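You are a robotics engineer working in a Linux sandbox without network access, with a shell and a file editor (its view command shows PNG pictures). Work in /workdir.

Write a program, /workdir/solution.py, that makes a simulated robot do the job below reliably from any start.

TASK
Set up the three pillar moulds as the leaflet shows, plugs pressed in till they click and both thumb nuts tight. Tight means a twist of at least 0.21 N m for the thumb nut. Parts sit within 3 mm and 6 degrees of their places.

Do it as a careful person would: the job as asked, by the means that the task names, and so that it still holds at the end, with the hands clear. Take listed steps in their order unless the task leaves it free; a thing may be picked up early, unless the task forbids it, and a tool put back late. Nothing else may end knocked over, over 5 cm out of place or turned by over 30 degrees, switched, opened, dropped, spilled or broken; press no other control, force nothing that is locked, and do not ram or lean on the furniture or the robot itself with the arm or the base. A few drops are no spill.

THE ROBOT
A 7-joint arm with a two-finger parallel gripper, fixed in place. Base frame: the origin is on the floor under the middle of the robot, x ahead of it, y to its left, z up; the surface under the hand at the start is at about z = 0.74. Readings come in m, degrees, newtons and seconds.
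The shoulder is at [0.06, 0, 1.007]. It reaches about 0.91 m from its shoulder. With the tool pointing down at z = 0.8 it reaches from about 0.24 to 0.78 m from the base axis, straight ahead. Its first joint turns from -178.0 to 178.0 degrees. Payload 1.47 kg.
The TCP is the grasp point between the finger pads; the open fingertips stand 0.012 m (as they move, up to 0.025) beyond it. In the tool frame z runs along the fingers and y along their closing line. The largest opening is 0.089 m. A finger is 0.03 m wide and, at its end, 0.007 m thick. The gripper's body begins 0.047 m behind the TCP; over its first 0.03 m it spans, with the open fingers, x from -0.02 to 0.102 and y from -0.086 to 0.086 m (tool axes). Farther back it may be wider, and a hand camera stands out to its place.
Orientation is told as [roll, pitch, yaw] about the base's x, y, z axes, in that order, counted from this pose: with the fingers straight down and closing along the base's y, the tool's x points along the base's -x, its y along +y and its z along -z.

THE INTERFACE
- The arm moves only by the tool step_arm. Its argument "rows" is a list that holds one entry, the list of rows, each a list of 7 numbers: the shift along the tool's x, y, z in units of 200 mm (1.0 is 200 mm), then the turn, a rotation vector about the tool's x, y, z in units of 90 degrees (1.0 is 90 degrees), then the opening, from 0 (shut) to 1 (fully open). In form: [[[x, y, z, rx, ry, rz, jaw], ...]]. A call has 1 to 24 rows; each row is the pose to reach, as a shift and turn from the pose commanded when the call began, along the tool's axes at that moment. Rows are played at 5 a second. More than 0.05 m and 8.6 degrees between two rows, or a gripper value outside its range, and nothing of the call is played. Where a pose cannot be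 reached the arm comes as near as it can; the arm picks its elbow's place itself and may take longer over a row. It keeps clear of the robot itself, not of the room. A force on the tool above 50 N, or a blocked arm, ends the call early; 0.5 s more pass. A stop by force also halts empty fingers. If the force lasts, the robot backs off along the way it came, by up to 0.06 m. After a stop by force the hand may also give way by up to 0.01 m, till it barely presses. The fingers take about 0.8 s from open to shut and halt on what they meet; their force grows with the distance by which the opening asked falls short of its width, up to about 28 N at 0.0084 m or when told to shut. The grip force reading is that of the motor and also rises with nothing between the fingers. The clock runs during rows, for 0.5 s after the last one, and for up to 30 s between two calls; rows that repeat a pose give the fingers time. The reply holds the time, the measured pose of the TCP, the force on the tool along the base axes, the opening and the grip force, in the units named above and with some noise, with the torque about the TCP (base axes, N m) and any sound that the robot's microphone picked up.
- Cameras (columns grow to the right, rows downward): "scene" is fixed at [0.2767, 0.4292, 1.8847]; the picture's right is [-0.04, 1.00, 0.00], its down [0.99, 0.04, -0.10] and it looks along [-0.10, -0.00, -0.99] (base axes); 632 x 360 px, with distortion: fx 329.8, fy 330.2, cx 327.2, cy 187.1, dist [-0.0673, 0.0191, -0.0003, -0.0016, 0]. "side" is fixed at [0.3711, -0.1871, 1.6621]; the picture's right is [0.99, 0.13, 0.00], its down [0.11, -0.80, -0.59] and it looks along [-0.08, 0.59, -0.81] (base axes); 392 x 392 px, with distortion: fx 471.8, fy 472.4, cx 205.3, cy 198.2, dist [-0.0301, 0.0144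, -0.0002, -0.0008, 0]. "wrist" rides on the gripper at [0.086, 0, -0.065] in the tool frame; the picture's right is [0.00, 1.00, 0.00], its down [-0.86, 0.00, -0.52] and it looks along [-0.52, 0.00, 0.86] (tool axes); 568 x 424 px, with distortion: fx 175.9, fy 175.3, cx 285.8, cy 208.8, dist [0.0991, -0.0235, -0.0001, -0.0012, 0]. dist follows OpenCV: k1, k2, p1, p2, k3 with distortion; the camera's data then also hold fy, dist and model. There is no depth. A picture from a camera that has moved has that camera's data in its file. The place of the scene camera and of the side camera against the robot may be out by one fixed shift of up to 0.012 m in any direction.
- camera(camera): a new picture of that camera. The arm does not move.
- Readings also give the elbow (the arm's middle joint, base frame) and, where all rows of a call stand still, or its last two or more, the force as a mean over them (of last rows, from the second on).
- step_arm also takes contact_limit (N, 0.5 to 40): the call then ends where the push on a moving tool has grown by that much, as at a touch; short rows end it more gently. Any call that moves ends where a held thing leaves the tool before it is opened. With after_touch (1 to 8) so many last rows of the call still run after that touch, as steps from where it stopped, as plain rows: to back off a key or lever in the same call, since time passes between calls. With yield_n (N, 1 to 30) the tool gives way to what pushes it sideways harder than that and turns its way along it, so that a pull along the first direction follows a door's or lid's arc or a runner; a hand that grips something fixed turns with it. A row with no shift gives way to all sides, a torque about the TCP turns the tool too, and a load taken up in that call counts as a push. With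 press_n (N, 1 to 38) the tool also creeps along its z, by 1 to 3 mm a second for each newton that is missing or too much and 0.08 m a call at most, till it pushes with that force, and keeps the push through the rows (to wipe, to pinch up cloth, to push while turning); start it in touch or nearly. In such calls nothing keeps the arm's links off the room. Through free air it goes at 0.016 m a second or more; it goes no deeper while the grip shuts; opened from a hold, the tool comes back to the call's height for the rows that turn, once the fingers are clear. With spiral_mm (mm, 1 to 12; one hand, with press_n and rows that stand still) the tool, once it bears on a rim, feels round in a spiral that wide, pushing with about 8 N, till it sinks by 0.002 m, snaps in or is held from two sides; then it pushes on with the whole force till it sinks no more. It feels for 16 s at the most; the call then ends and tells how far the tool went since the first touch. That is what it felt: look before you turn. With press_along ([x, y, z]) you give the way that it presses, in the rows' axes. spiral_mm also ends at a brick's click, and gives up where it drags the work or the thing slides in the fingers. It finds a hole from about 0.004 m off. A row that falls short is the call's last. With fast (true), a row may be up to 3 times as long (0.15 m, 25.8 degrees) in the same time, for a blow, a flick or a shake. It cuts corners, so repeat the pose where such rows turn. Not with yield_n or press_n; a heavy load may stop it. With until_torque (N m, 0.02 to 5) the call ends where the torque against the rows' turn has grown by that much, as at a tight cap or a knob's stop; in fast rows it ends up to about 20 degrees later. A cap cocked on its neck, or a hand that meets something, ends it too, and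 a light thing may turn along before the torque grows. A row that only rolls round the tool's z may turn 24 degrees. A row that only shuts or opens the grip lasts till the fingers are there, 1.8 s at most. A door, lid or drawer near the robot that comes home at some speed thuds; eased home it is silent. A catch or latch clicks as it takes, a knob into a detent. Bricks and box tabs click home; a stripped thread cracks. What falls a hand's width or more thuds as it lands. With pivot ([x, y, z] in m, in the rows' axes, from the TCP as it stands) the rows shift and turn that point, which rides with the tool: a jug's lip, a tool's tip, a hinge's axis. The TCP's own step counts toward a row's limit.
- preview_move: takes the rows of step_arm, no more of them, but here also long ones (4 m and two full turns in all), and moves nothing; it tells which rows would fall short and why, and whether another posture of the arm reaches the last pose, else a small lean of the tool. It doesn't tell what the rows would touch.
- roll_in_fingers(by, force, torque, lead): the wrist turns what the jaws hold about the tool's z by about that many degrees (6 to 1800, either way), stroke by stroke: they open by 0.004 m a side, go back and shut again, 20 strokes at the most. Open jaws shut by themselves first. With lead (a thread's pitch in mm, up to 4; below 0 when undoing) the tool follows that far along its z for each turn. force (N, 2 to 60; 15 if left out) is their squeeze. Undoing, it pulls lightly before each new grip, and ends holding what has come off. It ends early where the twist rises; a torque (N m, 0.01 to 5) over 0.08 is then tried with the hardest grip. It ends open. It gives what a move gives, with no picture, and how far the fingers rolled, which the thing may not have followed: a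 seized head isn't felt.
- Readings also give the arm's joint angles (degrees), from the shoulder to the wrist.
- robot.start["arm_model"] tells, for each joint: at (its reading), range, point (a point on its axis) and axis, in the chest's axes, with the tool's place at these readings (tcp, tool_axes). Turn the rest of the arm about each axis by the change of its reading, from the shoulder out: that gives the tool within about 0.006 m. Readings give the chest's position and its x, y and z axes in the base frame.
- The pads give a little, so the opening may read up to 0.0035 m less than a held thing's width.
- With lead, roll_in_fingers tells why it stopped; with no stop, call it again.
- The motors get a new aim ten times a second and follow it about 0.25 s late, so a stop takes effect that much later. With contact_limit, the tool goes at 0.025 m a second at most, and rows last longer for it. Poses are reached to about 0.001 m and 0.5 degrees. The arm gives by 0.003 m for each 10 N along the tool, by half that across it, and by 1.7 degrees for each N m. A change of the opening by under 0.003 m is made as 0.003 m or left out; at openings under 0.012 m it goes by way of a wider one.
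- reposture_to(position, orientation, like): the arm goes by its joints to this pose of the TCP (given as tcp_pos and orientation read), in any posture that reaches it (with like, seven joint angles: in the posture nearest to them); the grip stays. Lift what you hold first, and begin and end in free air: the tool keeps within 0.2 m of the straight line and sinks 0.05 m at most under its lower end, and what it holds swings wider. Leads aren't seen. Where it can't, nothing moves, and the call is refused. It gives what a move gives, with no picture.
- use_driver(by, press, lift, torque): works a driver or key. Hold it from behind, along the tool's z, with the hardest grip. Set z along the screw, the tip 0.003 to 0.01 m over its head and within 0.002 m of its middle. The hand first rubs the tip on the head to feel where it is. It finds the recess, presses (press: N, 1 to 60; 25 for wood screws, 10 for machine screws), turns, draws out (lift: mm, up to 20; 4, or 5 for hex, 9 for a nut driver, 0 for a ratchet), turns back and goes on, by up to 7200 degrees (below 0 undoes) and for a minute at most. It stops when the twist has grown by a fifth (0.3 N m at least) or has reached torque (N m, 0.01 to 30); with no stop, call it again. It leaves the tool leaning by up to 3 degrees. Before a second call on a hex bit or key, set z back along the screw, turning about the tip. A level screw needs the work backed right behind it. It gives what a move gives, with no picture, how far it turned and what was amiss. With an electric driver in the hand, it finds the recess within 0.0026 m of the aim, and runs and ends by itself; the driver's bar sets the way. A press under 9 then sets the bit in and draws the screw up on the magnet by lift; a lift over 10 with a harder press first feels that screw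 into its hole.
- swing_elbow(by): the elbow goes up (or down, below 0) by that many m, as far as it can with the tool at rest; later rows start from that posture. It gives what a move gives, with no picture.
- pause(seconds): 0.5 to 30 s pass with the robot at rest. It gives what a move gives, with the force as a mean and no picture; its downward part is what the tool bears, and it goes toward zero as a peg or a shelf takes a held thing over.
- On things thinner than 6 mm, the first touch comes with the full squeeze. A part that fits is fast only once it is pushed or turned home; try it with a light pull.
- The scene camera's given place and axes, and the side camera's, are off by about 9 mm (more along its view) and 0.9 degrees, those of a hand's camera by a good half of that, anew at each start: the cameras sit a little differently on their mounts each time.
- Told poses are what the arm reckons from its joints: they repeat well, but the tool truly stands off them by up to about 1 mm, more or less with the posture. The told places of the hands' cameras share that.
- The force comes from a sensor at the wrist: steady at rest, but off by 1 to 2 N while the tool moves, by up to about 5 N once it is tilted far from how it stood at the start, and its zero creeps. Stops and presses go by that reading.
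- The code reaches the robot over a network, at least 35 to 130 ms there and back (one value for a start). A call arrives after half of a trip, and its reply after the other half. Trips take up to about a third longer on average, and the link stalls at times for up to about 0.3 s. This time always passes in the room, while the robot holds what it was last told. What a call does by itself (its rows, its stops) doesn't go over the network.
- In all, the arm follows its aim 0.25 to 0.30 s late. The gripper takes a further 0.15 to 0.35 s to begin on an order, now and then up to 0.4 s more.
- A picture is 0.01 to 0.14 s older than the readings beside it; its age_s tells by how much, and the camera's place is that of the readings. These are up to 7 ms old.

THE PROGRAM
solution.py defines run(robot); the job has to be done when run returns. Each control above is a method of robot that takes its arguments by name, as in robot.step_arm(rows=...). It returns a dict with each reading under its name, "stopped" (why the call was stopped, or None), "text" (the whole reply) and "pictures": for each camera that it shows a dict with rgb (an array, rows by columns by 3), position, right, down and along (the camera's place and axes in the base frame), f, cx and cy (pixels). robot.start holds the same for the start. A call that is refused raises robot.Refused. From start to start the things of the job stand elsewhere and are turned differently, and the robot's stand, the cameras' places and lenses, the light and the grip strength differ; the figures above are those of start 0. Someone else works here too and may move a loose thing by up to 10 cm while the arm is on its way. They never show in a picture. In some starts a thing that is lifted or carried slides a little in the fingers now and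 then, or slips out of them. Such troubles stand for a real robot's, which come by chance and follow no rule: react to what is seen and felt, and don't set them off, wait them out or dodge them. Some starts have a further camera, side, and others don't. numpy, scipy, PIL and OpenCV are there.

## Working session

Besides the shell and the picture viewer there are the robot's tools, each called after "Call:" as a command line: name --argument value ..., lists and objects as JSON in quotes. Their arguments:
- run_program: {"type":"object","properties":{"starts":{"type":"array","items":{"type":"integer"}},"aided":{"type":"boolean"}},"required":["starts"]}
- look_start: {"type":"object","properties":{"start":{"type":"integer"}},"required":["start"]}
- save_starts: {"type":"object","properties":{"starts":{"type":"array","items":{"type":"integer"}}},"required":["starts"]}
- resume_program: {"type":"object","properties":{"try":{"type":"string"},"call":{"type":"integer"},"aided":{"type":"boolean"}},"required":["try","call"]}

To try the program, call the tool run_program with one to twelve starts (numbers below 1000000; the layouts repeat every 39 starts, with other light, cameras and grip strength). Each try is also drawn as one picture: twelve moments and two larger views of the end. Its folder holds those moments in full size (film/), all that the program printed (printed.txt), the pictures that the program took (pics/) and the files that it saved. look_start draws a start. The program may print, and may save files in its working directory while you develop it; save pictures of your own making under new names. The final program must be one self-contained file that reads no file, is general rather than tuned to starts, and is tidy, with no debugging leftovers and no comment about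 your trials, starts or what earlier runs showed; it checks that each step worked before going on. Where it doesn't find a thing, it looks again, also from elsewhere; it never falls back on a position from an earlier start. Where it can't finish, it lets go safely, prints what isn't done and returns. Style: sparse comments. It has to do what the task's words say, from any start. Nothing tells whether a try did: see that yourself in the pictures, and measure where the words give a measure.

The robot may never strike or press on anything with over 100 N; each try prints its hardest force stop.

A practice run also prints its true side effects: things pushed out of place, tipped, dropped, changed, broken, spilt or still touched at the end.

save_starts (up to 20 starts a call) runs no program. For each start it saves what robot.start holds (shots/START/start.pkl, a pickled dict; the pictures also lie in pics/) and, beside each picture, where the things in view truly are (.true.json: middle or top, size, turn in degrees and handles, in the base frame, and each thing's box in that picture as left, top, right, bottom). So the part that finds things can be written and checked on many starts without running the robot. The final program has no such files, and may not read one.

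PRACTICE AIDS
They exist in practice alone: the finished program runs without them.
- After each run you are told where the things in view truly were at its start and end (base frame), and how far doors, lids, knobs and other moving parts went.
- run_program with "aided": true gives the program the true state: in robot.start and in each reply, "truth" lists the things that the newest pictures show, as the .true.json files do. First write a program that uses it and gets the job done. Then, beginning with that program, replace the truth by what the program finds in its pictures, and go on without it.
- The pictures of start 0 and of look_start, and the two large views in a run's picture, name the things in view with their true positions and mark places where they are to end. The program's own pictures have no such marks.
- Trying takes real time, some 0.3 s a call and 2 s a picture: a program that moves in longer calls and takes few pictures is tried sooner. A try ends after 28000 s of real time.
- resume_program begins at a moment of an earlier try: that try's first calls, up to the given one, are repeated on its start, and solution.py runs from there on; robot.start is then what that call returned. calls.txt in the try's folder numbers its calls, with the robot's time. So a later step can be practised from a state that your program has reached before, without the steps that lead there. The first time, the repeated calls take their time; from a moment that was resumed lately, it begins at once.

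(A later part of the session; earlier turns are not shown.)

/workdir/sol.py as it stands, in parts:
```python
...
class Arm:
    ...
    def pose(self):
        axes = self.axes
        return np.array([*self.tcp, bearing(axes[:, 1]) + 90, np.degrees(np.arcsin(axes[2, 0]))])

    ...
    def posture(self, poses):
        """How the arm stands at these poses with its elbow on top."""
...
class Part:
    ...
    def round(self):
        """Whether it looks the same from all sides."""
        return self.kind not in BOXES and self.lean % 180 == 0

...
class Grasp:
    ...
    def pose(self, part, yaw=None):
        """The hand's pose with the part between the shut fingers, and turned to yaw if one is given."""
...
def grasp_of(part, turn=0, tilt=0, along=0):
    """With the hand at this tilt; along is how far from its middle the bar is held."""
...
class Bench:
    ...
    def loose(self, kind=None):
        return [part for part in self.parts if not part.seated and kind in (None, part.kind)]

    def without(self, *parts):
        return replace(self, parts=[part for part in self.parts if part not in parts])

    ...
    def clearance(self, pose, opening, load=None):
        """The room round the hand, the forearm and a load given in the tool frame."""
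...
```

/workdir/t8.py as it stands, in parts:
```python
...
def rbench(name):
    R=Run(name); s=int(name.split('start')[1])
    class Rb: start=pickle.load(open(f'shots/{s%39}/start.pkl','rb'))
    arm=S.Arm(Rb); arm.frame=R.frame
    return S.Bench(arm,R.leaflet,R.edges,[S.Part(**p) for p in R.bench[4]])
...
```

```bash
cd /workdir && cat src/e_job.py
```

```text
# ---------------------------------------------------------------- the job

KIT = ([("plug", size) for size in (0, 1, 2)] + [("tube", size) for size in (2, 1, 0)]
       + [("bar", 0)] + [("nut", 0)] * 2 + [("pin", 0)] * 3)
SURE = {"plug": 0.65, "tube": 0.55, "bar": 0.5, "nut": 0.6, "pin": 0.75}
THREAD_LEAD = 1.25
TIGHT = 0.3
ATTEMPTS = 10


class Job:
    def __init__(self, robot):
        self.arm = Arm(robot)
        self.mount = np.zeros(6)
        self.bench = None
        self.held = None            # the move under way, once its part is in the fingers
        self.lost_at = np.zeros(3)  # where the hand was when a part last left it
        self.tight = False

    # ------------------------------------------------------------ looking

    def look(self, margin=3):
        arm = self.arm
        view = View(arm.picture()).locate(arm.frame, self.mount)
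        view.hide_hand(arm.tcp, arm.axes, arm.width, margin)
        view.balance()
        return view

    def find_base(self):
        """A rough frame from all the cameras; the arm steps aside while it hides the base."""
        arm = self.arm
        pictures = arm.robot.start["pictures"]
        for azimuth in (45, 0, -45, 70, 20):
            score, frame = spot_base(map(View, pictures.values()))
            if score > 0.7:
                return frame
            arm.struggle([*(arm.shoulder + 300 * heading(azimuth))[:2], 420, azimuth, 0])
            pictures = {camera: arm.picture(camera) for camera in pictures}
        raise Trouble("the mould base is not in sight")

    def circle_base(self):
        """Pictures of the base from five sides. They correct the rough frame."""
        arm = self.arm
        x, y, z, yaw, tilt = arm.pose
        arm.move([x, min(y, -20), max(z, 330), yaw, tilt])
        side = 1 if arm.posture(arm.pose).twist > 0 else -1
        views = []
        for x, y, z, turn in ((40, -20, 270, 90), (60, -20, 185, 90), (0, -45, 185, 0),
                              (-60, -20, 185, -90), (-40, -20, 270, -90)):
            arm.move([side * x, y, z, 90 + side * turn, 0])
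            views.append(self.look(12))
        score, frame = spot_base(views)
        if score > 1:
            arm.frame = frame
        arm.move(arm.pose + [0, -20, 0, 0, 0])
        return views

    def sweep(self, shift=0.0, height=340.0, margin=3):
        """Pictures of the whole table."""
        arm = self.arm
        views = []
        for x in (np.arange(-450, 451, 150) + shift) * (1 if arm.tcp[0] < 0 else -1):
            tilt = np.interp(norm([x, 20] - arm.shoulder[:2]), [400, 785], [10, 33])
            eye = np.array([x, 75 - 2.5 * tilt - abs(shift) / 2, height])
            pose = np.array([0, 0, 0, bearing(eye - arm.shoulder), tilt])
            pose[:3] = eye - tool_axes(pose) @ CAMERA_IN_TOOL
            while arm.posture(pose).slack < 20:
                pose[:3] -= 5 * heading(pose[3])
            self.travel(pose)
            views.append(self.look(margin))
        return views

    def survey(self, shift):
        """Measures what is fixed. Returns the pictures of the table."""
        arm = self.arm
        arm.unwind(arm.pose)
        views = self.circle_base() + self.sweep(shift, margin=12)
        frame, mount, share = calibrate(views, arm.frame)
        if share < 0.6:
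            raise Trouble("the mould base could not be measured")
        arm.frame, self.mount = frame, mount
        for view in views:
            view.locate(frame, mount).balance()
        leaflet = find_leaflet(views)
        self.bench = Bench(arm, leaflet, find_table(views, leaflet))
        return views[5:]

    def look_round(self, top):
        """Close pictures, from three sides, of a thing that reaches up to this point."""
        marker = Part("nut", at=top - NUT_HEIGHT * UP)
        poses = np.array([raised(hovering(grasp_of(marker, 0, tilt).pose(marker, yaw), marker), lift)
                          for tilt in (-25, -10, 10, 30) for yaw in YAWS[::3] for lift in (0, 40, 100)])
        costs = 0.3 * (abs(poses[:, 4] + 15) + poses[:, 2])
        self.arm.opening = marker.width + PLAY
        views = []
        for _ in range(3):
            for _, k in itertools.islice(self.bench.ranked(marker, poses, costs), 1):
                costs = costs + 0.6 * np.maximum(0, 90 - abs(wrap(poses[:, 3] - poses[k, 3])))
                self.travel(poses[k])
                self.arm.touch(poses[k], 5, 4)
                views.append(self.look())
        return views

    def examine(self, part, place):
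        """Looks closely how a part rests near that place, and notes it. Tells whether it is there."""
        bench = self.bench
        height = part.height if part.kind == "tube" else min(2 * part.radius, part.height + 10)
        views = self.look_round(np.array([*place[:2], bench.floor(place) + height]))
        place = spot_tipped(part, views, bench.leaflet, around(place, 45), [other.prism for other in bench.parts])
        share, seen = recognise(part, place, bench.floor(place), views)
        if norm((seen.waist - place)[:2]) > 5:
            share, seen = best_fit([(share, seen), recognise(part, seen.waist, bench.floor(seen.waist), views)])
        if share > 0.5:
            bench.parts.append(seen)
        return share > 0.5

    def search(self, part, views):
        """Examines the likeliest places for a part that may have fallen over."""
        bench = self.bench
        taken = [other.prism for other in bench.parts] if part.kind in WOBBLES else bench.solids()
        for reach in (100, 250, 1000):
            area = np.clip(around(self.lost_at, reach), bench.edges[[0, 0, 2, 2]] + 10, bench.edges[[1, 1, 3, 3]] - 10)
            place = spot_tipped(part, views, bench.leaflet, area, taken)
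            if self.examine(part, place):
                return
            taken.append((*place[:2], 0, 0, 0, 25, 0))

    def note(self, part, views, area):
        """Notes a part if it stands within that area."""
        bench = self.bench
        score, part = spot(part, views, bench.leaflet, area, [other for other in bench.parts if other.kind != "block"])
        if score > SURE[part.kind]:
            bench.parts.append(measure(part, views)[1])

    def note_block(self):
        """The pin block is where the upright pins are."""
        bench = self.bench
        pins = np.array([pin.at for pin in bench.loose("pin") if not pin.tipped])
        blocks = [part for part in bench.parts if part.kind == "block"]
        if len(pins) == 3 or len(pins) and all(beside(pins, block.prism).max() > 0 for block in blocks):
            row = max((a - b for a in pins for b in pins), key=norm)
            block = Part("block", at=pins.mean(0) * [1, 1, 0], yaw=bearing(row), seated=True)
            bench.parts = bench.without(*blocks).plus(block).parts

    def missing(self):
        kit = collections.Counter(KIT)
        kit.subtract((part.kind, part.size) for part in (self.bench.parts if self.bench else []))
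        return [Part(kind, size, PIN_FOOT * (kind == "pin") * UP) for kind, size in kit.elements()]

    def take_stock(self, views):
        """Finds all the parts that are not in place yet, looking again from elsewhere for any that don't show."""
        bench = self.bench
        known, untouched = bench.loose(), not bench.parts
        bench.parts = bench.without(*known).parts
        for part in known:
            if not part.tipped:
                self.note(part, views, around(part.at, 8))
        for elsewhere in ((50, 300), (-50, 370), None):
            known = list(bench.parts)
            for part in self.missing():
                self.note(part, views, bench.edges)
            self.note_block()
            for part in bench.without(*known).loose():
                if part.kind in WOBBLES and not untouched:          # these look the same upside down
                    bench.parts.remove(part)
                    self.examine(part, part.at)
            for part in self.missing():
                if part.kind in RESTS and (not untouched or not elsewhere):
                    self.search(part, views)
            if not self.missing() or not elsewhere:
                return
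            views = self.sweep(*elsewhere)

    def sight(self, part):
        """Corrects the part's place by a new picture."""
        view = self.look()
        share, seen = measure(part, [view])
        if not part.tipped:
            score, spotted = spot(part, [view], self.bench.leaflet, around(part.at, 8))
            other_share, other = measure(spotted, [view])
            if other_share + score - 0.5 > share:
                share, seen = other_share + score - 0.5, other
        if share < 0.45 or norm(seen.waist - part.waist) > 6:
            raise Trouble(f"the {part} is not where it was")
        part.at, part.yaw = seen.at, seen.yaw

    def in_hand(self):
        return self.held.grasp.holding(self.held.part, self.arm.pose)

    def check_hold(self, directions, guesses):
        """Sees how far the held part sits off its place in the fingers along the first of the directions."""
        part, grasp = self.held.part, self.held.grasp
        if part.kind != "pin" and not part.tipped:
            views, expected = [self.look(1)], self.in_hand()
            share, seen = best_fit(measure(replace(expected, at=expected.at + guess * directions[0]), views, directions, (3, 2))
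                                   for guess in guesses)
            if share > 0.5:
                grasp.offset = grasp.offset + (seen.waist - expected.waist) @ self.arm.axes * [1, 0, 1]

    def confirm(self, goal):
        """Checks that a part stands where it was put, and notes it."""
        def astray(part):
            return norm(part.at - goal.at) > 6 or part.at[2] - goal.at[2] > 3 and part.kind != "nut"

        bench = self.bench
        bench.parts.append(goal)
        share, seen = measure(goal, [self.look()], [UP, heading(self.arm.pose[3] + 90)], (4, 3, 2))
        if share < 0.4 or astray(seen):
            views = self.look_round(np.array([*goal.at[:2], goal.top]))
            share, seen = best_fit(measure(replace(goal, at=goal.at + rise * UP), views, np.eye(3), (8, 5, 3, 2))
                                   for rise in range(0, 50, 10))
            if share < 0.4:
                bench.parts.remove(goal)
                raise Trouble(f"the {goal} is not where it was put")
            if astray(seen):
                goal.at, goal.seated = seen.at, False

    # ------------------------------------------------------------ moving things

    def travel(self, goal):
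        arm = self.arm
        if not self.bench:
            return arm.move(goal)
        load = (self.in_hand().points - arm.tcp) @ arm.axes if self.held else None
        arm.follow(self.bench.route(arm.pose, goal, arm.opening or arm.width, load))
        arm.lift_elbow()

    def straighten(self):
        arm, pose = self.arm, self.arm.home
        try:
            self.travel(pose)
        except Trouble:
            arm.struggle(np.r_[arm.tcp[:2], pose[2], arm.pose[3:]])
            arm.struggle(np.r_[pose[:3], arm.pose[3:]])
        arm.unwind(pose)

    def reach_down(self, pose, part):
        if self.arm.touch(pose, 5, 4) > 2:
            raise Trouble(f"something is in the way of the hand at the {part}")

    def pick(self, move):
        arm, bench, part, grasp = self.arm, self.bench, move.part, move.grasp
        part.yaw = move.yaw
        arm.opening = part.width + PLAY
        bench.failed.append(grasp.pose(part))
        self.travel(bench.above(grasp.pose(part), part))
        self.sight(part)
        self.reach_down(hovering(grasp.pose(part), part), part)
        self.sight(part)
        pose = grasp.pose(part)
        arm.move(raised(pose, arm.tcp[2] - pose[2] - 12))
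        self.reach_down(pose, part)
        arm.grip(0)
        if abs(arm.width - part.width) > 2.5:
            raise Trouble(f"the grip missed the {part}")
        bench.failed.pop()
        bench.parts.remove(part)
        grasp.offset = grasp.offset + (pose[:3] - arm.tcp) @ arm.axes * [1, 0, 1]
        self.held = move
        self.check_hold([heading(pose[3]), heading(pose[3] + 90)], (0, -3, 3))

    def carry(self, goal, height):
        """Brings the held part this far over goal. Returns the hand's pose with the part at goal."""
        def there():
            pose = self.held.grasp.pose(goal)
            return raised(pose, max(0, -tip_height(pose, self.held.part.width)))

        self.travel(raised(there(), height + 8))
        self.check_hold([-UP, heading(there()[3] + 90)], (0, 4, 8, 12, 16))
        self.arm.move(raised(there(), height), 30)
        return there()

    def let_go(self, goal):
        arm = self.arm
        arm.grip(self.held.part.width + PLAY)
        self.held = None
        arm.move(hovering(arm.pose, goal), 20)

    def set_down(self, goal):
        pose = self.carry(goal, 10)
        if self.arm.touch(raised(pose, -6)) > 14:
            raise Trouble(f"there is no room to set the {goal} down")

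    def fit_plug(self, goal):
        arm = self.arm
        pose = self.carry(goal, 15)
        if arm.touch(raised(pose, -3), 4) > 6.5:
            arm.press(30, spiral_mm=4)
        for force in (25, 38, 38):
            if "snap" not in arm.reply.get("heard", ""):
                arm.press(force, 12)
        if "snap" not in arm.reply.get("heard", ""):
            raise Trouble(f"the {goal} does not click")

    def slide_on(self, goal, depth, force):
        arm = self.arm
        pose = self.carry(goal, depth + 8)
        for _ in range(3):
            if arm.touch(np.r_[arm.tcp[:2], pose[2] - 4, pose[3:]]) < 7:
                return
            arm.press(force, spiral_mm=4)
        raise Trouble(f"the {goal} does not go home")

    def fit_tube(self, goal):
        self.slide_on(goal, PLUG_HEIGHT - PLUG_FLANGE, 12)

    def fit_bar(self, goal):
        self.slide_on(goal, POST_TOP - SEAT_Z["bar"], 10)

    def fit_nut(self, goal):
        arm = self.arm
        arm.touch(raised(self.carry(goal, 8), -6))
        arm.press(8, spiral_mm=3)
        goal.at[2] -= 2
        if self.screw(goal, 1700, 15):
            raise Trouble("a nut binds on its post")

    def screw(self, nut, angle, force):
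        """Turns a nut down by that angle, or till it is tight, and tells which."""
        arm = self.arm
        first, last = self.bench.stroke(nut)
        slips = 0
        while angle > 10:
            if arm.opening:
                arm.move(grasp_of(nut).pose(nut, first))
            turned = arm.roll(min(angle, first - last), force, TIGHT, THREAD_LEAD)
            nut.at[2] = max(nut.at[2] - THREAD_LEAD * turned / 360, BAR_TOP)
            angle -= turned
            stop = arm.reply["stopped"] or ""
            slips += "slip" in stop
            if "torque asked" in stop or slips > 3 and float(re.search(r"([\d.]+) N m", stop)[1]) > 0.23:
                return True
            if stop and "slip" not in stop or slips > 6:
                raise Trouble(stop)
        return False

    def tighten(self, nut):
        pose = grasp_of(nut).pose(nut, self.bench.stroke(nut)[0])
        self.arm.opening = nut.width + PLAY
        self.travel(raised(pose, 25))
        self.reach_down(pose, nut)
        if not self.screw(nut, 3000, 40):
            raise Trouble("a nut does not get tight")

    def fit_pin(self, goal):
        """Pecks round till the tip goes into its hole in the bar, or in the block."""
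        arm = self.arm
        depth = (BAR_TOP if goal.seated else BLOCK_HEIGHT) - goal.at[2]
        pose = self.carry(goal, depth + 14)
        ahead, aside = heading(pose[3]), heading(pose[3] + 90)
        offsets = [1.2 * (i + j % 2 / 2) * ahead + j * aside for i in range(-7, 8) for j in range(-3, 4)]
        for offset in sorted(offsets, key=lambda offset: np.hypot(offset @ ahead, 2.2 * offset @ aside))[:70]:
            aim = pose + [*offset, 0, 0]
            arm.move(np.r_[aim[:2], arm.tcp[2], aim[3:]])
            if arm.touch(raised(aim, depth - 8), 1.5, 1) < 2:
                break
            arm.move(raised(arm.pose, 3))
        else:
            raise Trouble("a pin does not find its hole")
        if arm.touch(raised(aim, -3), 3, 5) > 45:
            raise Trouble("a pin does not go home")

    def put(self, goal):
        into_place = goal.seated or goal.kind == "pin" and not goal.tipped
        (getattr(self, "fit_" + goal.kind) if into_place else self.set_down)(goal)
        self.let_go(goal)

    def transfer(self, move):
        goal = move.goal
        self.pick(move)
        self.put(goal)
        if goal.seated or not (goal.tipped or move.part.tipped and goal.kind in WOBBLES):
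            self.confirm(goal)
        elif not self.examine(goal, goal.waist):
            raise Trouble(f"the {goal} is not where it was put")

    def step(self):
        bench = self.bench
        if self.arm.wound:
            self.straighten()
        if self.tight or any(part.kind != "pin" for part in bench.loose()):
            return self.transfer(bench.next_move())
        nuts = [part for part in bench.parts if part.kind == "nut"]
        for nut in (nuts[1], nuts[0], nuts[1]):
            self.tighten(nut)
        self.tight = True

    def back_off(self):
        """Puts back what is still in the fingers and lifts the empty hand."""
        arm, move = self.arm, self.held
        with contextlib.suppress(Trouble, arm.robot.Refused):
            if move and abs(arm.width - move.part.width) < 3:
                arm.move(raised(arm.pose, 25), 10)
                self.put(move.part)
        if self.held and abs(arm.width - move.part.width) < 3:
            arm.touch(raised(arm.pose, -max(self.in_hand().points[:, 2].min(), 0)))
        if not arm.opening:
            arm.grip(min(arm.width + PLAY, FULL_OPEN))
        dropped, self.held = self.held, None
        if dropped:
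            self.lost_at = arm.tcp
        with contextlib.suppress(Trouble):
            near = dropped and norm((arm.tcp - move.grasp.pose(move.goal)[:3])[:2]) < 10
            arm.move(raised(arm.pose, max(0, 190 - arm.tcp[2])))
            if near and move.goal.seated and move.part.kind != "plug":
                self.confirm(move.goal)

    def work(self):
        self.arm.frame = self.find_base()
        for attempt in range(ATTEMPTS):
            try:
                if self.bench:
                    self.straighten()
                    self.take_stock(self.sweep())
                else:
                    self.take_stock(self.survey(shift=50 * (attempt % 2)))
                while self.bench.loose() and not self.missing():
                    self.step()
                return self.straighten()
            except (Trouble, self.arm.robot.Refused) as trouble:
                print(f"Setback: {trouble}.")
                self.back_off()

    def undone(self):
        loose = self.bench.loose() if self.bench else []
        return ([f"{part} not found" for part in self.missing()] + [f"{part} not fitted" for part in loose]
                + ["nuts not tight"] * (not self.tight))


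def run(robot):
    job = Job(robot)
    try:
        job.work()
    except (Trouble, robot.Refused) as trouble:
        print(f"Stopped: {trouble}.")
    print(f"Not done: {', '.join(job.undone())}." if job.undone() else "Done.")
```

```bash
cd /workdir && cat src/z_dev.py src/x_drop.py ed.py t3.py t16.py tr.sh t8.py; cat dev.py
```

```text
# ======== development wrapper (not part of the final program)
import pickle, time, traceback, re
np.set_printoptions(precision=1, suppress=True, linewidth=200)
LOG = []; TXT = open('trace.txt', 'w'); JOB = [None]; DEPTH = [0]
def note(*a): print('  ' * DEPTH[0] + ' '.join(str(x) for x in a), file=TXT, flush=True)
def short(x):
    if isinstance(x, Part): return '%s%s%s' % (x, '*' * x.seated, np.round([*x.at, x.yaw] + [x.lean] * bool(x.lean), 1))
    if isinstance(x, Move): return 'M(%s y%.0f turn%.0f slant%.0f c%.0f -> %s)' % (short(x.part), x.yaw, x.grasp.turn, x.grasp.tilt, x.cost, short(x.goal))
    if isinstance(x, (float, np.floating)): return '%.2f' % x
    if isinstance(x, (list, tuple)): return '[%d]' % len(x) if len(x) > 4 or any(isinstance(v, View) for v in x) else '(' + ' '.join(map(short, x)) + ')'
    if isinstance(x, np.ndarray): return str(x) if x.size < 10 else 'arr'
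    if isinstance(x, (int, str, bool, np.bool_, type(None))): return str(x)
    return '_'
class Spy:
    def __init__(s, r): s.r = r; s.start = r.start; s.Refused = r.Refused; s.n = 0
    def __getattr__(s, name):
        def call(**k):
            s.n += 1
            rep = getattr(s.r, name)(**k); job = JOB[0]; arm = job.arm
            keep = {a: b for a, b in rep.items() if a not in ('pictures', 'text')}
            if name == 'camera':
                LOG.append((s.n, 'cam', rep['pictures'], {a: b for a, b in arm.reply.items() if a not in ('pictures', 'text', 'arm_model')}, keep, (arm.frame.origin, arm.frame.yaw, job.mount)))
                tr = [(t['name'], arm.frame.point(np.array(t['centre']) * 1000), t['tilt'], wrap(t['yaw'] - arm.frame.yaw)) for t in rep.get('truth', []) or [] if 'centre' in t and 'tilt' in t]
                tr = sorted(tr, key=lambda t: norm(t[1] - arm.tcp + [0, 0, 25]))[:1] if job.bench else []
                note('#%d cam' % s.n, *['TRUE %s %s rel %s tilt %s yaw %.0f' % (n, p, (p - arm.tcp) @ arm.axes, t, y) for n, p, t, y in tr])
            elif 'tcp_pos' in rep:
                old = arm.reply; arm.reply = rep
                odd = {re.sub('the tool ', '', a)[:24]: b for a, b in keep.items() if a not in ('time_s', 'tcp_pos', 'orientation', 'contact_force', 'wrist_torque', 'grip_width', 'gripper_force', 'joint angles', 'elbow', 'chest position', 'chest axes', 'stopped', 'mean force', 'truth') and not a.startswith(('stopped in row', 'joints allow'))}
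                opts = {a: b for a, b in k.items() if a not in ('rows', 'press_along', 'position', 'orientation', 'like')}
                line = '#%d t%.0f %s %s p%s w%.1f F%s' % (s.n, rep['time_s'], name[:4], opts or '', arm.pose, arm.width, np.array(rep['contact_force']))
                if name != 'step_arm': line += ' T%.2f' % rep['wrist_torque'][2]
                line += ' q%s' % np.round(rep['joint angles']).astype(int)[[0, 2, 4, 6]]
                stop = re.sub('stopped in row |; the commanded.*', '', rep['stopped'] or '').replace('the force on the tool changed by as much as was asked', 'TOUCH')[:110]
                note(('!' if opts or odd or stop or name != 'step_arm' else '.') + line, stop, str(odd)[:260] if odd else '')
                LOG.append((s.n, name, opts, keep)); arm.reply = old
            return rep
        return call
def traced(owner, name, enter=True):
    f = getattr(owner, name) if owner else globals()[name]
    def g(*a, **k):
        if enter: note('>', name, *[short(x) for x in a[1:]]); DEPTH[0] += 1
        try: r = f(*a, **k)
        except Trouble as t:
            if not hasattr(t, 'told'): t.told = 1; note('TROUBLE', t)
            raise
        finally: DEPTH[0] -= enter
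        if not enter: note('=', name, short(r))
        return r
    setattr(owner, name, g) if owner else globals().__setitem__(name, g)
for n in list(vars(Job)):
    if callable(getattr(Job, n)) and n not in ('__init__', 'look', 'work', 'travel', 'in_hand', 'missing', 'step', 'undone', 'note', 'note_block', 'put'): traced(Job, n)
_measure = measure
for n in ('spot', 'measure', 'calibrate', 'find_table', 'spot_tipped'): traced(None, n, False)
_recognise = recognise
def recognise(*a):
    loud = measure; globals()['measure'] = _measure
    try: r = _recognise(*a)
    finally: globals()['measure'] = loud
    note('= recognise', short(r)); return r
_init = Job.__init__
def _new(self, robot): _init(self, robot); JOB[0] = self
Job.__init__ = _new
_run = run
def run(robot):
    t = time.process_time()
    try: _run(Spy(robot))
    except Exception: print(traceback.format_exc()[-700:])
    job = JOB[0]; b = job.bench
    if b: note('leaflet', b.leaflet, 'edges', b.edges, 'shoulder', job.arm.shoulder, 'mount', job.mount)
    pickle.dump((LOG, b and (b.leaflet.at, b.leaflet.yaw, b.edges, None, [vars(p) for p in b.parts])), open('log.pkl', 'wb'))
    print('t %.0f cpu %.0f' % (job.arm.reply['time_s'], time.process_time() - t))

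def _work(self):
    self.arm.frame = self.find_base(); self.take_stock(self.survey(0)); arm, bench = self.arm, self.bench
    rng = np.random.default_rng(int(abs(arm.shoulder[0]) * 10))
    used = []; todo = [rng.choice(bench.loose(k)) for k in DROP]
    for part in dict.fromkeys(todo):
        m = next(bench.grasps(part, 20), None)
        if not m: continue
        try:
            if arm.wound: self.straighten()
            self.pick(m)
            G = plane_grid(np.r_[-400:-250:10, 250:400:10], np.arange(-10, 100, 10), 0).reshape(-1, 3)
            room = np.min([beside(G, p) for p in bench.solids() + used] + [bench.leaflet.distance(G)], 0)
            G, room = G[room > 50], room[room > 50]
            P = np.array([[*g[:2], {'pin': 125, 'tube': 100}.get(part.kind, 90), yaw, t] for g in G for yaw in YAWS[::6] for t in (-40, 45)])
            cost = -0.3 * np.minimum(np.repeat(room, len(P) // len(G)), 110) + 8 * rng.random(len(P)) - 0.3 * abs(P[:, 4] - m.grasp.tilt)
            goal = P[next(bench.ranked(part, P, cost))[1]]; used.append((*goal[:2], 0, 0, 0, 50, 0))
            self.travel(goal); arm.touch(goal, 3, 4)
            arm.grip(80)
        except Trouble as t: print(t)
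        self.held = None; arm.opening = 60; arm.struggle(raised(arm.pose, max(0, 220 - arm.tcp[2])))
    stale = True; stuck = []
    for _ in range(14):
        try:
            if stale:
                self.straighten(); self.take_stock(self.sweep()); stale = False
                print('stock', [(str(p), round(p.lean)) for p in bench.loose() if p.lean], 'missing', [str(p) for p in self.missing()])
            moves = [m for m in (bench.clearing(p) for p in bench.loose() if p.lean and p.kind != 'pin') if m]
            for p in bench.loose('pin'):
                if p.lean and not moves:
                    ok = bench.before('pin').fitting(p); print('pin', round(p.lean), 'fit', ok and round(ok.cost), end='; ')
                    if not ok or ok.cost > 80: moves = [m for m in [bench.clearing(p)] if m]
            if not moves: break
            if arm.wound: self.straighten()
            m = moves[0]; self.transfer(m); print(m.part, round(m.part.lean), '>', round(m.goal.lean), '=', round(bench.parts[-1].lean), end='; ')
        except Trouble as t:
            print('T', t); self.back_off(); stale = True
    print('end', [(str(p), round(p.lean)) for p in bench.loose() if p.lean], [(t['name'], t['tilt']) for t in {(t['name'], t['size'][0]): t for l in LOG if l[1] == 'cam' for t in l[4].get('truth', []) if 'tilt' in t}.values() if t['tilt'] > 5 and t['name'].split()[-1] in STEPS])
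Job.work = _work
Job.undone = lambda self: []
DROP = ('tube', 'pin')
def edit(fn, *pairs):
    s = open(fn).read()
    for a, b in pairs:
        assert s.count(a) == 1, (fn, s.count(a), a)
        s = s.replace(a, b)
    open(fn, 'w').write(s)
from dev import *
B=pickle.load(open('bases.pkl','rb'))
def bench(s):
    class R: start=pickle.load(open(f'shots/{s}/start.pkl','rb'))
    arm=S.Arm(R); logs=[l for l in sorted(glob.glob(f'runs/*_start*/log.pkl')) if int(re.search(r'start(\d+)',l)[1])==s and l[5:8]>'013']
    fn=f'cache/b{s}.pkl'
    if logs and not os.path.exists(fn):
        r=Run(logs[-1].split('/')[1]+'/'[:0])
        if r.bench: pickle.dump((r.frame.origin,r.frame.yaw,r.leaflet.at,r.leaflet.yaw),open(fn,'wb'))
    lf=None
    if os.path.exists(fn): o,y,la,ly=pickle.load(open(fn,'rb')); f=S.Frame(o,y); lf=S.Leaflet(la,ly)
    elif glob.glob(f'runs/011_start{s}/log.pkl'): f,m,V,L=cached(s); lf=S.find_leaflet(V); pickle.dump((f.origin,f.yaw,lf.at,lf.yaw),open(fn,'wb'))
    else: o,yaw=B[s]; f=S.Frame(np.array([o[0]*1000,o[1]*1000,740]),np.round(np.degrees(yaw)/45)*45-90)
    arm.frame=f; T=true_parts(s,f)
    if lf is None:
        lf=S.Leaflet(np.array([0,110.,0]),0)
        for p,y in T.get('leaflet',[]): lf=S.Leaflet((p-47.5*S.heading(y+90))*[1,1,0],y)
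    parts=[S.Part(k.rstrip('012'),int(k[-1]) if k[-1] in '012' else 0,p*[1,1,0]+[0,0,8*(k=='pin')],y if k=='bar' else 0) for k,l in T.items() if k not in('leaflet','block') for p,y in l]
    P=np.array([p.at for p in parts if p.kind=='pin']); d=max([a-b for a in P for b in P],key=S.norm)
    return S.Bench(arm,lf,np.array([-485,485,-114,max(207,max(p.at[1]+p.radius+1 for p in parts))]),parts+[S.Part("block",0,P.mean(0)*[1,1,0],S.bearing(d),seated=True)])
H={'plug':23,'tube':27,'bar':39,'nut':16,'pin':120}
def simulate(b,verbose=False):
    out=[]; pose=np.array([0,-20,300,90,0.]); pose[3]=S.bearing(pose[:3]-b.arm.shoulder)
    try:
        for _ in range(25):
            if not b.loose(): break
            m=b.next_move()
            part,g,goal=m.part,m.grasp,m.goal
            if part.round: part.yaw=m.yaw
            P=g.pose(part); Q=g.pose(goal); C=S.raised(Q,H[part.kind] if goal.seated else 18)
            if verbose or not goal.seated or m.cost>25: out.append('%s%d%s %d/%d>%d/%d:%d'%(part.kind[:2],part.size,'' if goal.seated else '*(%d,%d,l%d)'%(*goal.at[:2],goal.lean),P[3],P[4],Q[3],Q[4],m.cost))
            b.route(pose,b.above(P,part),part.width+12); load=(part.points-P[:3])@S.tool_axes(P)
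            w=np.array(b.without(part).route(P,C,part.width,load)); pose=C
            assert S.norm(np.diff(w[:,:3],axis=0)).max()<49.5
            if goal.seated and goal.kind=='nut': goal.at[2]=120
            if not goal.seated and not goal.tipped: goal=goal.resting(goal.waist,goal.yaw,0)
            b=b.without(part).plus(goal)
    except S.Trouble as e: out.append('FAIL '+str(e)[:28]+str([(str(p),p.at[:2].round().tolist(),p.lean,round(p.yaw)) for p in sorted(b.loose(),key=lambda p:S.STEPS.index(p.kind))][:2]))
    return '|'.join(out)
if __name__=='__main__':
  for s in map(int,sys.argv[1:]):
    t=time.time(); r=simulate(bench(s)); print(s,r,'%.0fs'%(time.time()-t),flush=True)
from dev import *
import sys
for f in sorted(glob.glob('runs/%s_start*/trace.txt'%sys.argv[1])):
    L=open(f).read().split('\n')
    if not any('left the tool' in l for l in L): continue
    try: R=Run(f.split('/')[1])
    except Exception as e: continue
    for i,l in enumerate(L):
        m=re.search(r'!#(\d+) t(\d+).* p\[(.*?)\].*left the tool',l)
        if not m: continue
        n=int(m[1]); p=np.array(m[3].split(),float)
        tr=[x for x in L[:i] if '> transfer' in x or '> pick' in x][-1]
        kind=re.search(r'(plug|tube|bar|nut|pin)',tr)[1]
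        def things(ns):
            d=[]
            for k in ns:
                for t in R.cams[k][4].get('truth',[]):
                    if t['name'].split()[-1]==kind and 'centre' in t:
                        c=R.frame.point(np.array(t['centre'])*1000)
                        if all(S.norm(c-e[0])>6 for e in d): d.append((c,t['tilt']))
            return d
        before=things([k for k in R.cams if k<n]); after=things([k for k in R.cams if k>n][:8])
        new=[a for a in after if all(S.norm(a[0]-b[0])>6 or abs(a[1]-b[1])>10 for b in before)]
        print(f[5:-10],n,kind,p.round(0),'->',[(str((c-[*p[:2],0]).round(0)),t) for c,t in new])
#!/bin/bash
# tr.sh run k before after : context of the k-th TROUBLE
f=runs/$1/trace.txt; n=$(grep -n TROUBLE $f | sed -n "${2:-1}p" | cut -d: -f1); b=$((n-${3:-8})); [ $b -lt 1 ] && b=1
sed -n "$b,$((n+${4:-3}))p" $f | sed 's/^ *//' | cut -c1-${5:-200}
from dev import *
def rbench(name):
    R=Run(name); s=int(name.split('start')[1])
    class Rb: start=pickle.load(open(f'shots/{s%39}/start.pkl','rb'))
    arm=S.Arm(Rb); arm.frame=R.frame
    return S.Bench(arm,R.leaflet,R.edges,[S.Part(**p) for p in R.bench[4]])
def plan(b,sc=1.0):
    im=np.full((int(420*sc),int(1060*sc),3),255,np.uint8); px=lambda p:np.int32(np.stack([(p[...,0]+530)*sc,(260-p[...,1])*sc],-1))
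    l,r,f,k=b.edges; cv2.polylines(im,[px(np.array([[l,f],[r,f],[r,k],[l,k]]))],True,(150,150,150))
    g=S.plane_grid(np.arange(-530,530,1/sc),260-np.arange(0,420,1/sc),0)[:im.shape[0],:im.shape[1]]
    for p in b.solids()[:7]+b.solids()[9:]: im[S.beside(g,p)<0]=(200,200-int(p[6]),200-int(p[6]))
    cv2.polylines(im,[px(b.leaflet.face([-210,210],[0,300]).reshape(-1,3)[[0,1,3,2]])],True,(0,0,255))
    for p in b.loose(): cv2.putText(im,p.kind[:2]+str(p.size),tuple(px(p.at)),0,.4,(0,0,0))
    return im
if __name__=='__main__':
    ims=[]
    for s,kind in ((4,'bar'),(17,'nut'),(29,'nut'),(35,'plug')):
        b=rbench(f'018_start{s}'); ims.append(plan(b,.6)); print(s,'shoulder',b.arm.shoulder)
        for p in b.loose(kind):
            print(' ',p,p.at,p.yaw,'dist',S.norm((p.at-b.arm.shoulder)[:2]).round(),[(round(g.yaw),g.tilt,g.along,round(g.cost)) for g in b.grasps(p,S.TILTS)])
    cv2.imwrite('o.png',np.vstack([np.hstack(ims[:2]),np.hstack(ims[2:])]))
import pickle,glob,os,sys,time,re
import numpy as np, cv2
from mont import mont
np.set_printoptions(precision=2,suppress=True,linewidth=170)
def build():
    src=''.join(open(f).read() for f in sorted(glob.glob('/workdir/src/[a-w]_*.py')))
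    open('/workdir/sol.py','w').write(src)
build()
import sol as S
from ls2 import truth
def survey(s):
    f=sorted(glob.glob(f'runs/*_start{s}/log.pkl'))[0]
    o,y,L=pickle.load(open(f,'rb'))
    return S.Frame(o,y),L
def draw(v,P,sc=2,col=(0,255,255),im=None,px=False):
    if im is None: im=cv2.resize(v.lens['rgb'][...,::-1],None,fx=sc,fy=sc,interpolation=cv2.INTER_CUBIC)
    for u in (P if px else v.project(P)).reshape(-1,2):
        if abs(u).max()<2000: cv2.circle(im,(int((u[0]+.5)*sc),int((u[1]+.5)*sc)),1,col,-1)
    return im
def tool(r,frame):
    a=S.Arm.__new__(S.Arm); a.reply=r; a.frame=frame
    return a.tcp,a.axes,a.width
def load(s):
    fr,L=survey(s)
    L=[l for l in L if l[0] in('base','survey')]
    V=[S.View(c) for t_,k,c,r in L]
    a,b=S.spot_base(V[0])[1],S.spot_base(V[4])[1]
    fr=S.Frame((a.origin+b.origin)/2,(a.yaw+b.yaw)/2)
    for v,l in zip(V,L): v.locate(fr).hide_hand(*tool(l[3],fr),12)
    f,m,sh=S.calibrate(V,fr)
    for v,l in zip(V,L): v.free[:]=1; v.locate(f,m).hide_hand(*tool(l[3],f))
    return f,m,sh,V,L
def true_parts(s,f):
    out={}
    for t in truth(s%39):
        n=t['name']; p=f.point(np.array(t['centre'])*1000); y=S.wrap(t['yaw']-f.yaw)
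        if 'plug' in n: k='plug%d'%int(np.argmin(abs(np.array([38,46,54])-1000*max(t['size'][:2]))))
        elif 'tube' in n: k='tube%d'%['slim','medium','wide'].index(n.split()[0])
        elif n in('thumb nut','wick pin','wick bar','pin block'): k=n.split()[1]
        elif n=='mould leaflet': k='leaflet'
        else: continue
        out.setdefault(k,[]).append((p,y))
    return out
import functools
def cached(s):
    fn=f'cache/{s}.pkl'
    if not os.path.exists(fn):
        f,m,sh,V,L=load(s); os.makedirs('cache',exist_ok=True); pickle.dump((f.origin,f.yaw,m),open(fn,'wb'))
    o,y,m=pickle.load(open(fn,'rb')); f=S.Frame(o,y)
    L=[l for l in survey(s)[1] if l[0] in('base','survey')]
    V=[S.View(l[2]).locate(f,m) for l in L]
    for v,l in zip(V,L): v.hide_hand(*tool(l[3],f)); v.balance()
    return f,m,V,L
COL=[(0,200,255),(0,0,255),(255,80,0),(0,90,160),(0,160,0),(255,0,255),(0,0,0),(160,160,0),(120,120,255),(255,180,120),(120,120,120),(0,255,0),(128,0,128)]
def scatter(D,fx,xr,yr,size=800):
    im=np.full((size,size,3),255,np.uint8)
    px=lambda x,y:(int((x-xr[0])/(xr[1]-xr[0])*size),int(size-(y-yr[0])/(yr[1]-yr[0])*size))
    for r,ax in ((xr,0),(yr,1)):
        st=10**np.floor(np.log10((r[1]-r[0])/3))
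        for g in np.arange(np.ceil(r[0]/st)*st,r[1],st):
            a,b=(px(g,yr[0]),px(g,yr[1])) if ax==0 else (px(xr[0],g),px(xr[1],g))
            cv2.line(im,a,b,(220,220,220)); cv2.putText(im,'%.2g'%(g if abs(g)>1e-9 else 0),(a[0]+2,a[1]-3),0,.4,(0,0,0))
    for i,(k,a) in enumerate(D.items()):
        for x,y in zip(*fx(a)): cv2.circle(im,px(x,y),1,COL[i%13],-1)
        cv2.putText(im,k,(size-80,20+16*i),0,.55,COL[i%13],2)
    return im
class Run:
    def __init__(s,name):
        s.log,s.bench=pickle.load(open(f'runs/{name}/log.pkl','rb'))
        s.cams={l[0]:l for l in s.log if l[1]=='cam'}
        o,y,s.mount=list(s.cams.values())[-1][5]; s.frame=S.Frame(o,y)
        if s.bench: s.leaflet=S.Leaflet(s.bench[0],s.bench[1]); s.edges=s.bench[2]
    def view(s,n,margin=3):
        l=s.cams[n]; v=S.View(l[2]['wrist']).locate(s.frame,s.mount); v.tool=tool(l[3],s.frame); v.hide_hand(*v.tool,margin); v.balance(); v.n=n
        v.truth=[(t['name'],s.frame.point(np.array(t['centre'])*1000),t) for t in l[4].get('truth',[]) if 'centre' in t]
        return v
def crop(v,at,outlines=(),half=45,sc=5,reach=None):
    c=v.project(np.array(at,float)); x0,y0=int(c[0]-half),int(c[1]-half)
    M=np.array([[sc,0,-sc*(x0-.5)-.5],[0,sc,-sc*(y0-.5)-.5]]); im=cv2.warpAffine(v.lens['rgb'][...,::-1].copy(),M,(2*half*sc,2*half*sc),flags=cv2.INTER_CUBIC)
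    for k,o in enumerate(outlines):
        o=o[o[:,9:].any(1)] if o.shape[1]>3 else o
        for u in v.project(o[:,:3]): cv2.circle(im,tuple(np.int32(np.round(M@[*u,1]))),1,[(0,255,0),(255,0,255),(255,255,0)][k%3],-1)
    return im
def true_part(R,t):
    name,c,d=t; kind=name.split()[-1]
    if kind not in S.STEPS: return None
    w=d['size'][0]*1000
    p=S.Part(kind,int(round((w-{'plug':38,'tube':36}.get(kind,w))/8)),c,S.wrap(d['yaw']-R.frame.yaw)); p.at=c-[0,0,p.height/2]
    if abs(p.at[2])<1.5: p.at[2]=0
    p.tilt=d['tilt']
    return p
def nearest(R,v):
    return min([p for p in (true_part(R,t) for t in v.truth) if p],key=lambda p:S.norm(p.at+[0,0,S.GRIP_Z[p.kind]+25]-v.tool[0]))
```

```bash
cd /workdir && cat t22.py; cat > t23.py <<'E'
from t8 import *
b=rbench('027_start113')
print(b.arm.shoulder, b.edges, b.leaflet)
for p in b.parts: print(p, p.seated, p.at, round(p.yaw), p.lean)
p=b.loose('pin')[0]
p=[q for q in b.loose('pin') if q.tipped][0]
for turn in (0,180):
  for tilt in range(-40,61,20):
    g=S.grasp_of(p,turn,tilt); P=g.pose(p); po=b.arm.posture(P)
    print(turn,tilt,P,'slack %.0f roll %.0f bend %.0f twist %.0f'%(po.slack,po.roll,po.bend,po.twist),'room %.1f'%b.without(p).clearance(P,p.width+12))
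E
python3 t23.py
```

```text
from dev import *
for d in sorted(glob.glob('runs/'+sys.argv[1]+'/log.pkl')):
    R=Run(d.split('/')[1]); ns=[n for n,l in R.cams.items() if 'wrist' in l[2]][:12]
    if len(ns)<12 or not R.bench: continue
    V=[R.view(n,12) for n in ns]; sc,f=S.spot_base(V[:5]); F,m,sh=S.calibrate(V,f)
    print(d[5:-8],'%.1f'%sc,(f.origin-R.frame.origin)[:2].round(),round(f.yaw-R.frame.yaw,1),'>',S.norm(F.origin-R.frame.origin).round(1),round(sh,2),end=' | ',flush=True)
[ 100.29 -524.18  267.1 ] [-485.68  485.68 -114.8   206.95] Leaflet(at=array([  0., 112.,   0.]), yaw=0)
red plug True [-5.  0. 12.] 100 0.0
blue plug True [62.  0. 12.] 20 0.0
yellow plug True [-66.   0.  12.] 170 0.0
medium tube True [-5.  0. 25.] 100 0.0
wide tube True [62.  0. 25.] 140 0.0
slim tube True [-66.   0.  25.] 150 0.0
bar True [  0.   0. 105.] 0 0.0
nut True [-112.    0.  119.] 202 0.0
block True [225.44  38.9    0.  ] -9 0.0
nut True [112.   0. 119.] 179 0.0
pin True [-66.   0.  21.] 160 0.0
pin True [-5.  0. 21.] 100 0.0
pin False [-52.49 -93.71   1.5 ] 197 86.5
0 -40 [ 44.8  -63.14  31.18 197.44 -40.  ] slack 241 roll -56 bend 50 twist 41 room -11.1
0 -20 [ 48.69 -61.92  30.87 197.44 -20.  ] slack 259 roll -36 bend 35 twist 64 room -9.0
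0 0 [ 49.87 -61.54  27.08 197.44   0.  ] slack 259 roll 0 bend 31 twist 101 room -19.3
0 20 [ 51.06 -61.17  30.87 197.44  20.  ] slack 230 roll 28 bend 44 twist 130 room -24.2
0 40 [ 54.94 -59.95  31.18 197.44  40.  ] slack 188 roll 40 bend 63 twist 144 room -24.4
0 60 [ 59.86 -58.41  27.96 197.44  60.  ] slack 140 roll 46 bend 83 twist 151 room -23.9
180 -40 [ 54.94 -59.95  31.18 377.44 -40.  ] slack 188 roll 40 bend 63 twist -36 room -24.4
180 -20 [ 51.06 -61.17  30.87 377.44 -20.  ] slack 230 roll 28 bend 44 twist -50 room -24.2
180 0 [ 49.87 -61.54  27.08 377.44   0.  ] slack 259 roll 0 bend 31 twist -79 room -19.3
180 20 [ 48.69 -61.92  30.87 377.44  20.  ] slack 259 roll -36 bend 35 twist -116 room -9.0
180 40 [ 44.8  -63.14  31.18 377.44  40.  ] slack 241 roll -56 bend 50 twist -139 room -11.1
180 60 [ 39.89 -64.68  27.96 377.44  60.  ] slack 212 roll -64 bend 69 twist -152 room -9.4
```

```bash
cd /workdir && for r in 022 026 027; do python3 t16.py $r | cut -c1-150; done
```

```text
022_start11 164 bar [ -0. -38. 168. 180.   0.] -> [('[  9. -22.   7.]', 180)]
022_start15 189 nut [427. -60.  47.  59.   0.] -> [('[60.  3.  7.]', 0)]
022_start19 91 tube [-75.  -9. 126. 138.  -0.] -> [('[-46. -50.  40.]', 0)]
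022_start21 164 bar [305. -75. 102.   4.   0.] -> [('[  31. -343. -733.]', 0)]
022_start23 171 bar [159. -60. 102.   8.   0.] -> []
022_start6 269 pin [354.  43. 179.  50.   0.] -> []
026_start20 58 plug [ -6.  -1.  72. 150.   0.] -> [('[-0.  1. 26.]', 0)]
026_start26 261 pin [221. -60. 144.  66.   0.] -> [('[-108.   -4.    5.]', 87)]
026_start33 91 tube [ 64. -54. 123. 110.   0.] -> []
026_start33 286 pin [120. -60. 145.  96.  -0.] -> [('[ -21. -265. -689.]', 87)]
026_start36 183 bar [206. -68.  50.   4.   0.] -> [('[60. -2.  7.]', 0)]
026_start36 230 nut [430. -53.  47.  50.   0.] -> [('[-4. 44.  7.]', 0)]
026_start36 308 nut [192. -27.  77. 114.  -0.] -> [('[10. -5.  7.]', 0)]
027_start102 53 plug [-58. -53. 106.  57.  -0.] -> []
027_start107 175 bar [155. -63. 105. 180.  -0.] -> [('[75. -2.  7.]', 0)]
027_start107 219 nut [318. -46.  85.  70.   0.] -> [('[58. -3.  7.]', 0)]
027_start107 263 nut [-90. -59. 129. 207.  -0.] -> [('[-2. -3.  7.]', 0)]
027_start113 219 nut [316.  83.  76.  12. -25.] -> [('[-17.  27.   7.]', 0)]
027_start113 335 pin [129. -33. 179.  64.   0.] -> [('[-125.  -43.    5.]', 87)]
027_start80 146 tube [ -4.  -0. 132. 150.  10.] -> [('[-403.  -65.   22.]', 90), ('[-598.  -63.   22.]', 90)]
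027_start81 206 nut [217. -62.  87. 122.   0.] -> [('[41. -2.  7.]', 0)]
027_start82 310 nut [254. 119. 120. 185.   5.] -> []
027_start95 151 tube [-138.  -61.  111.  118.    0.] -> [('[-10.   3.  40.]', 0)]
027_start95 290 pin [405. -22.  45. 105.  56.] -> [('[-18.  84.   5.]', 86)]
027_start95 350 nut [182. -60.  87. 101.   0.] -> [('[19.  1.  7.]', 0)]
```

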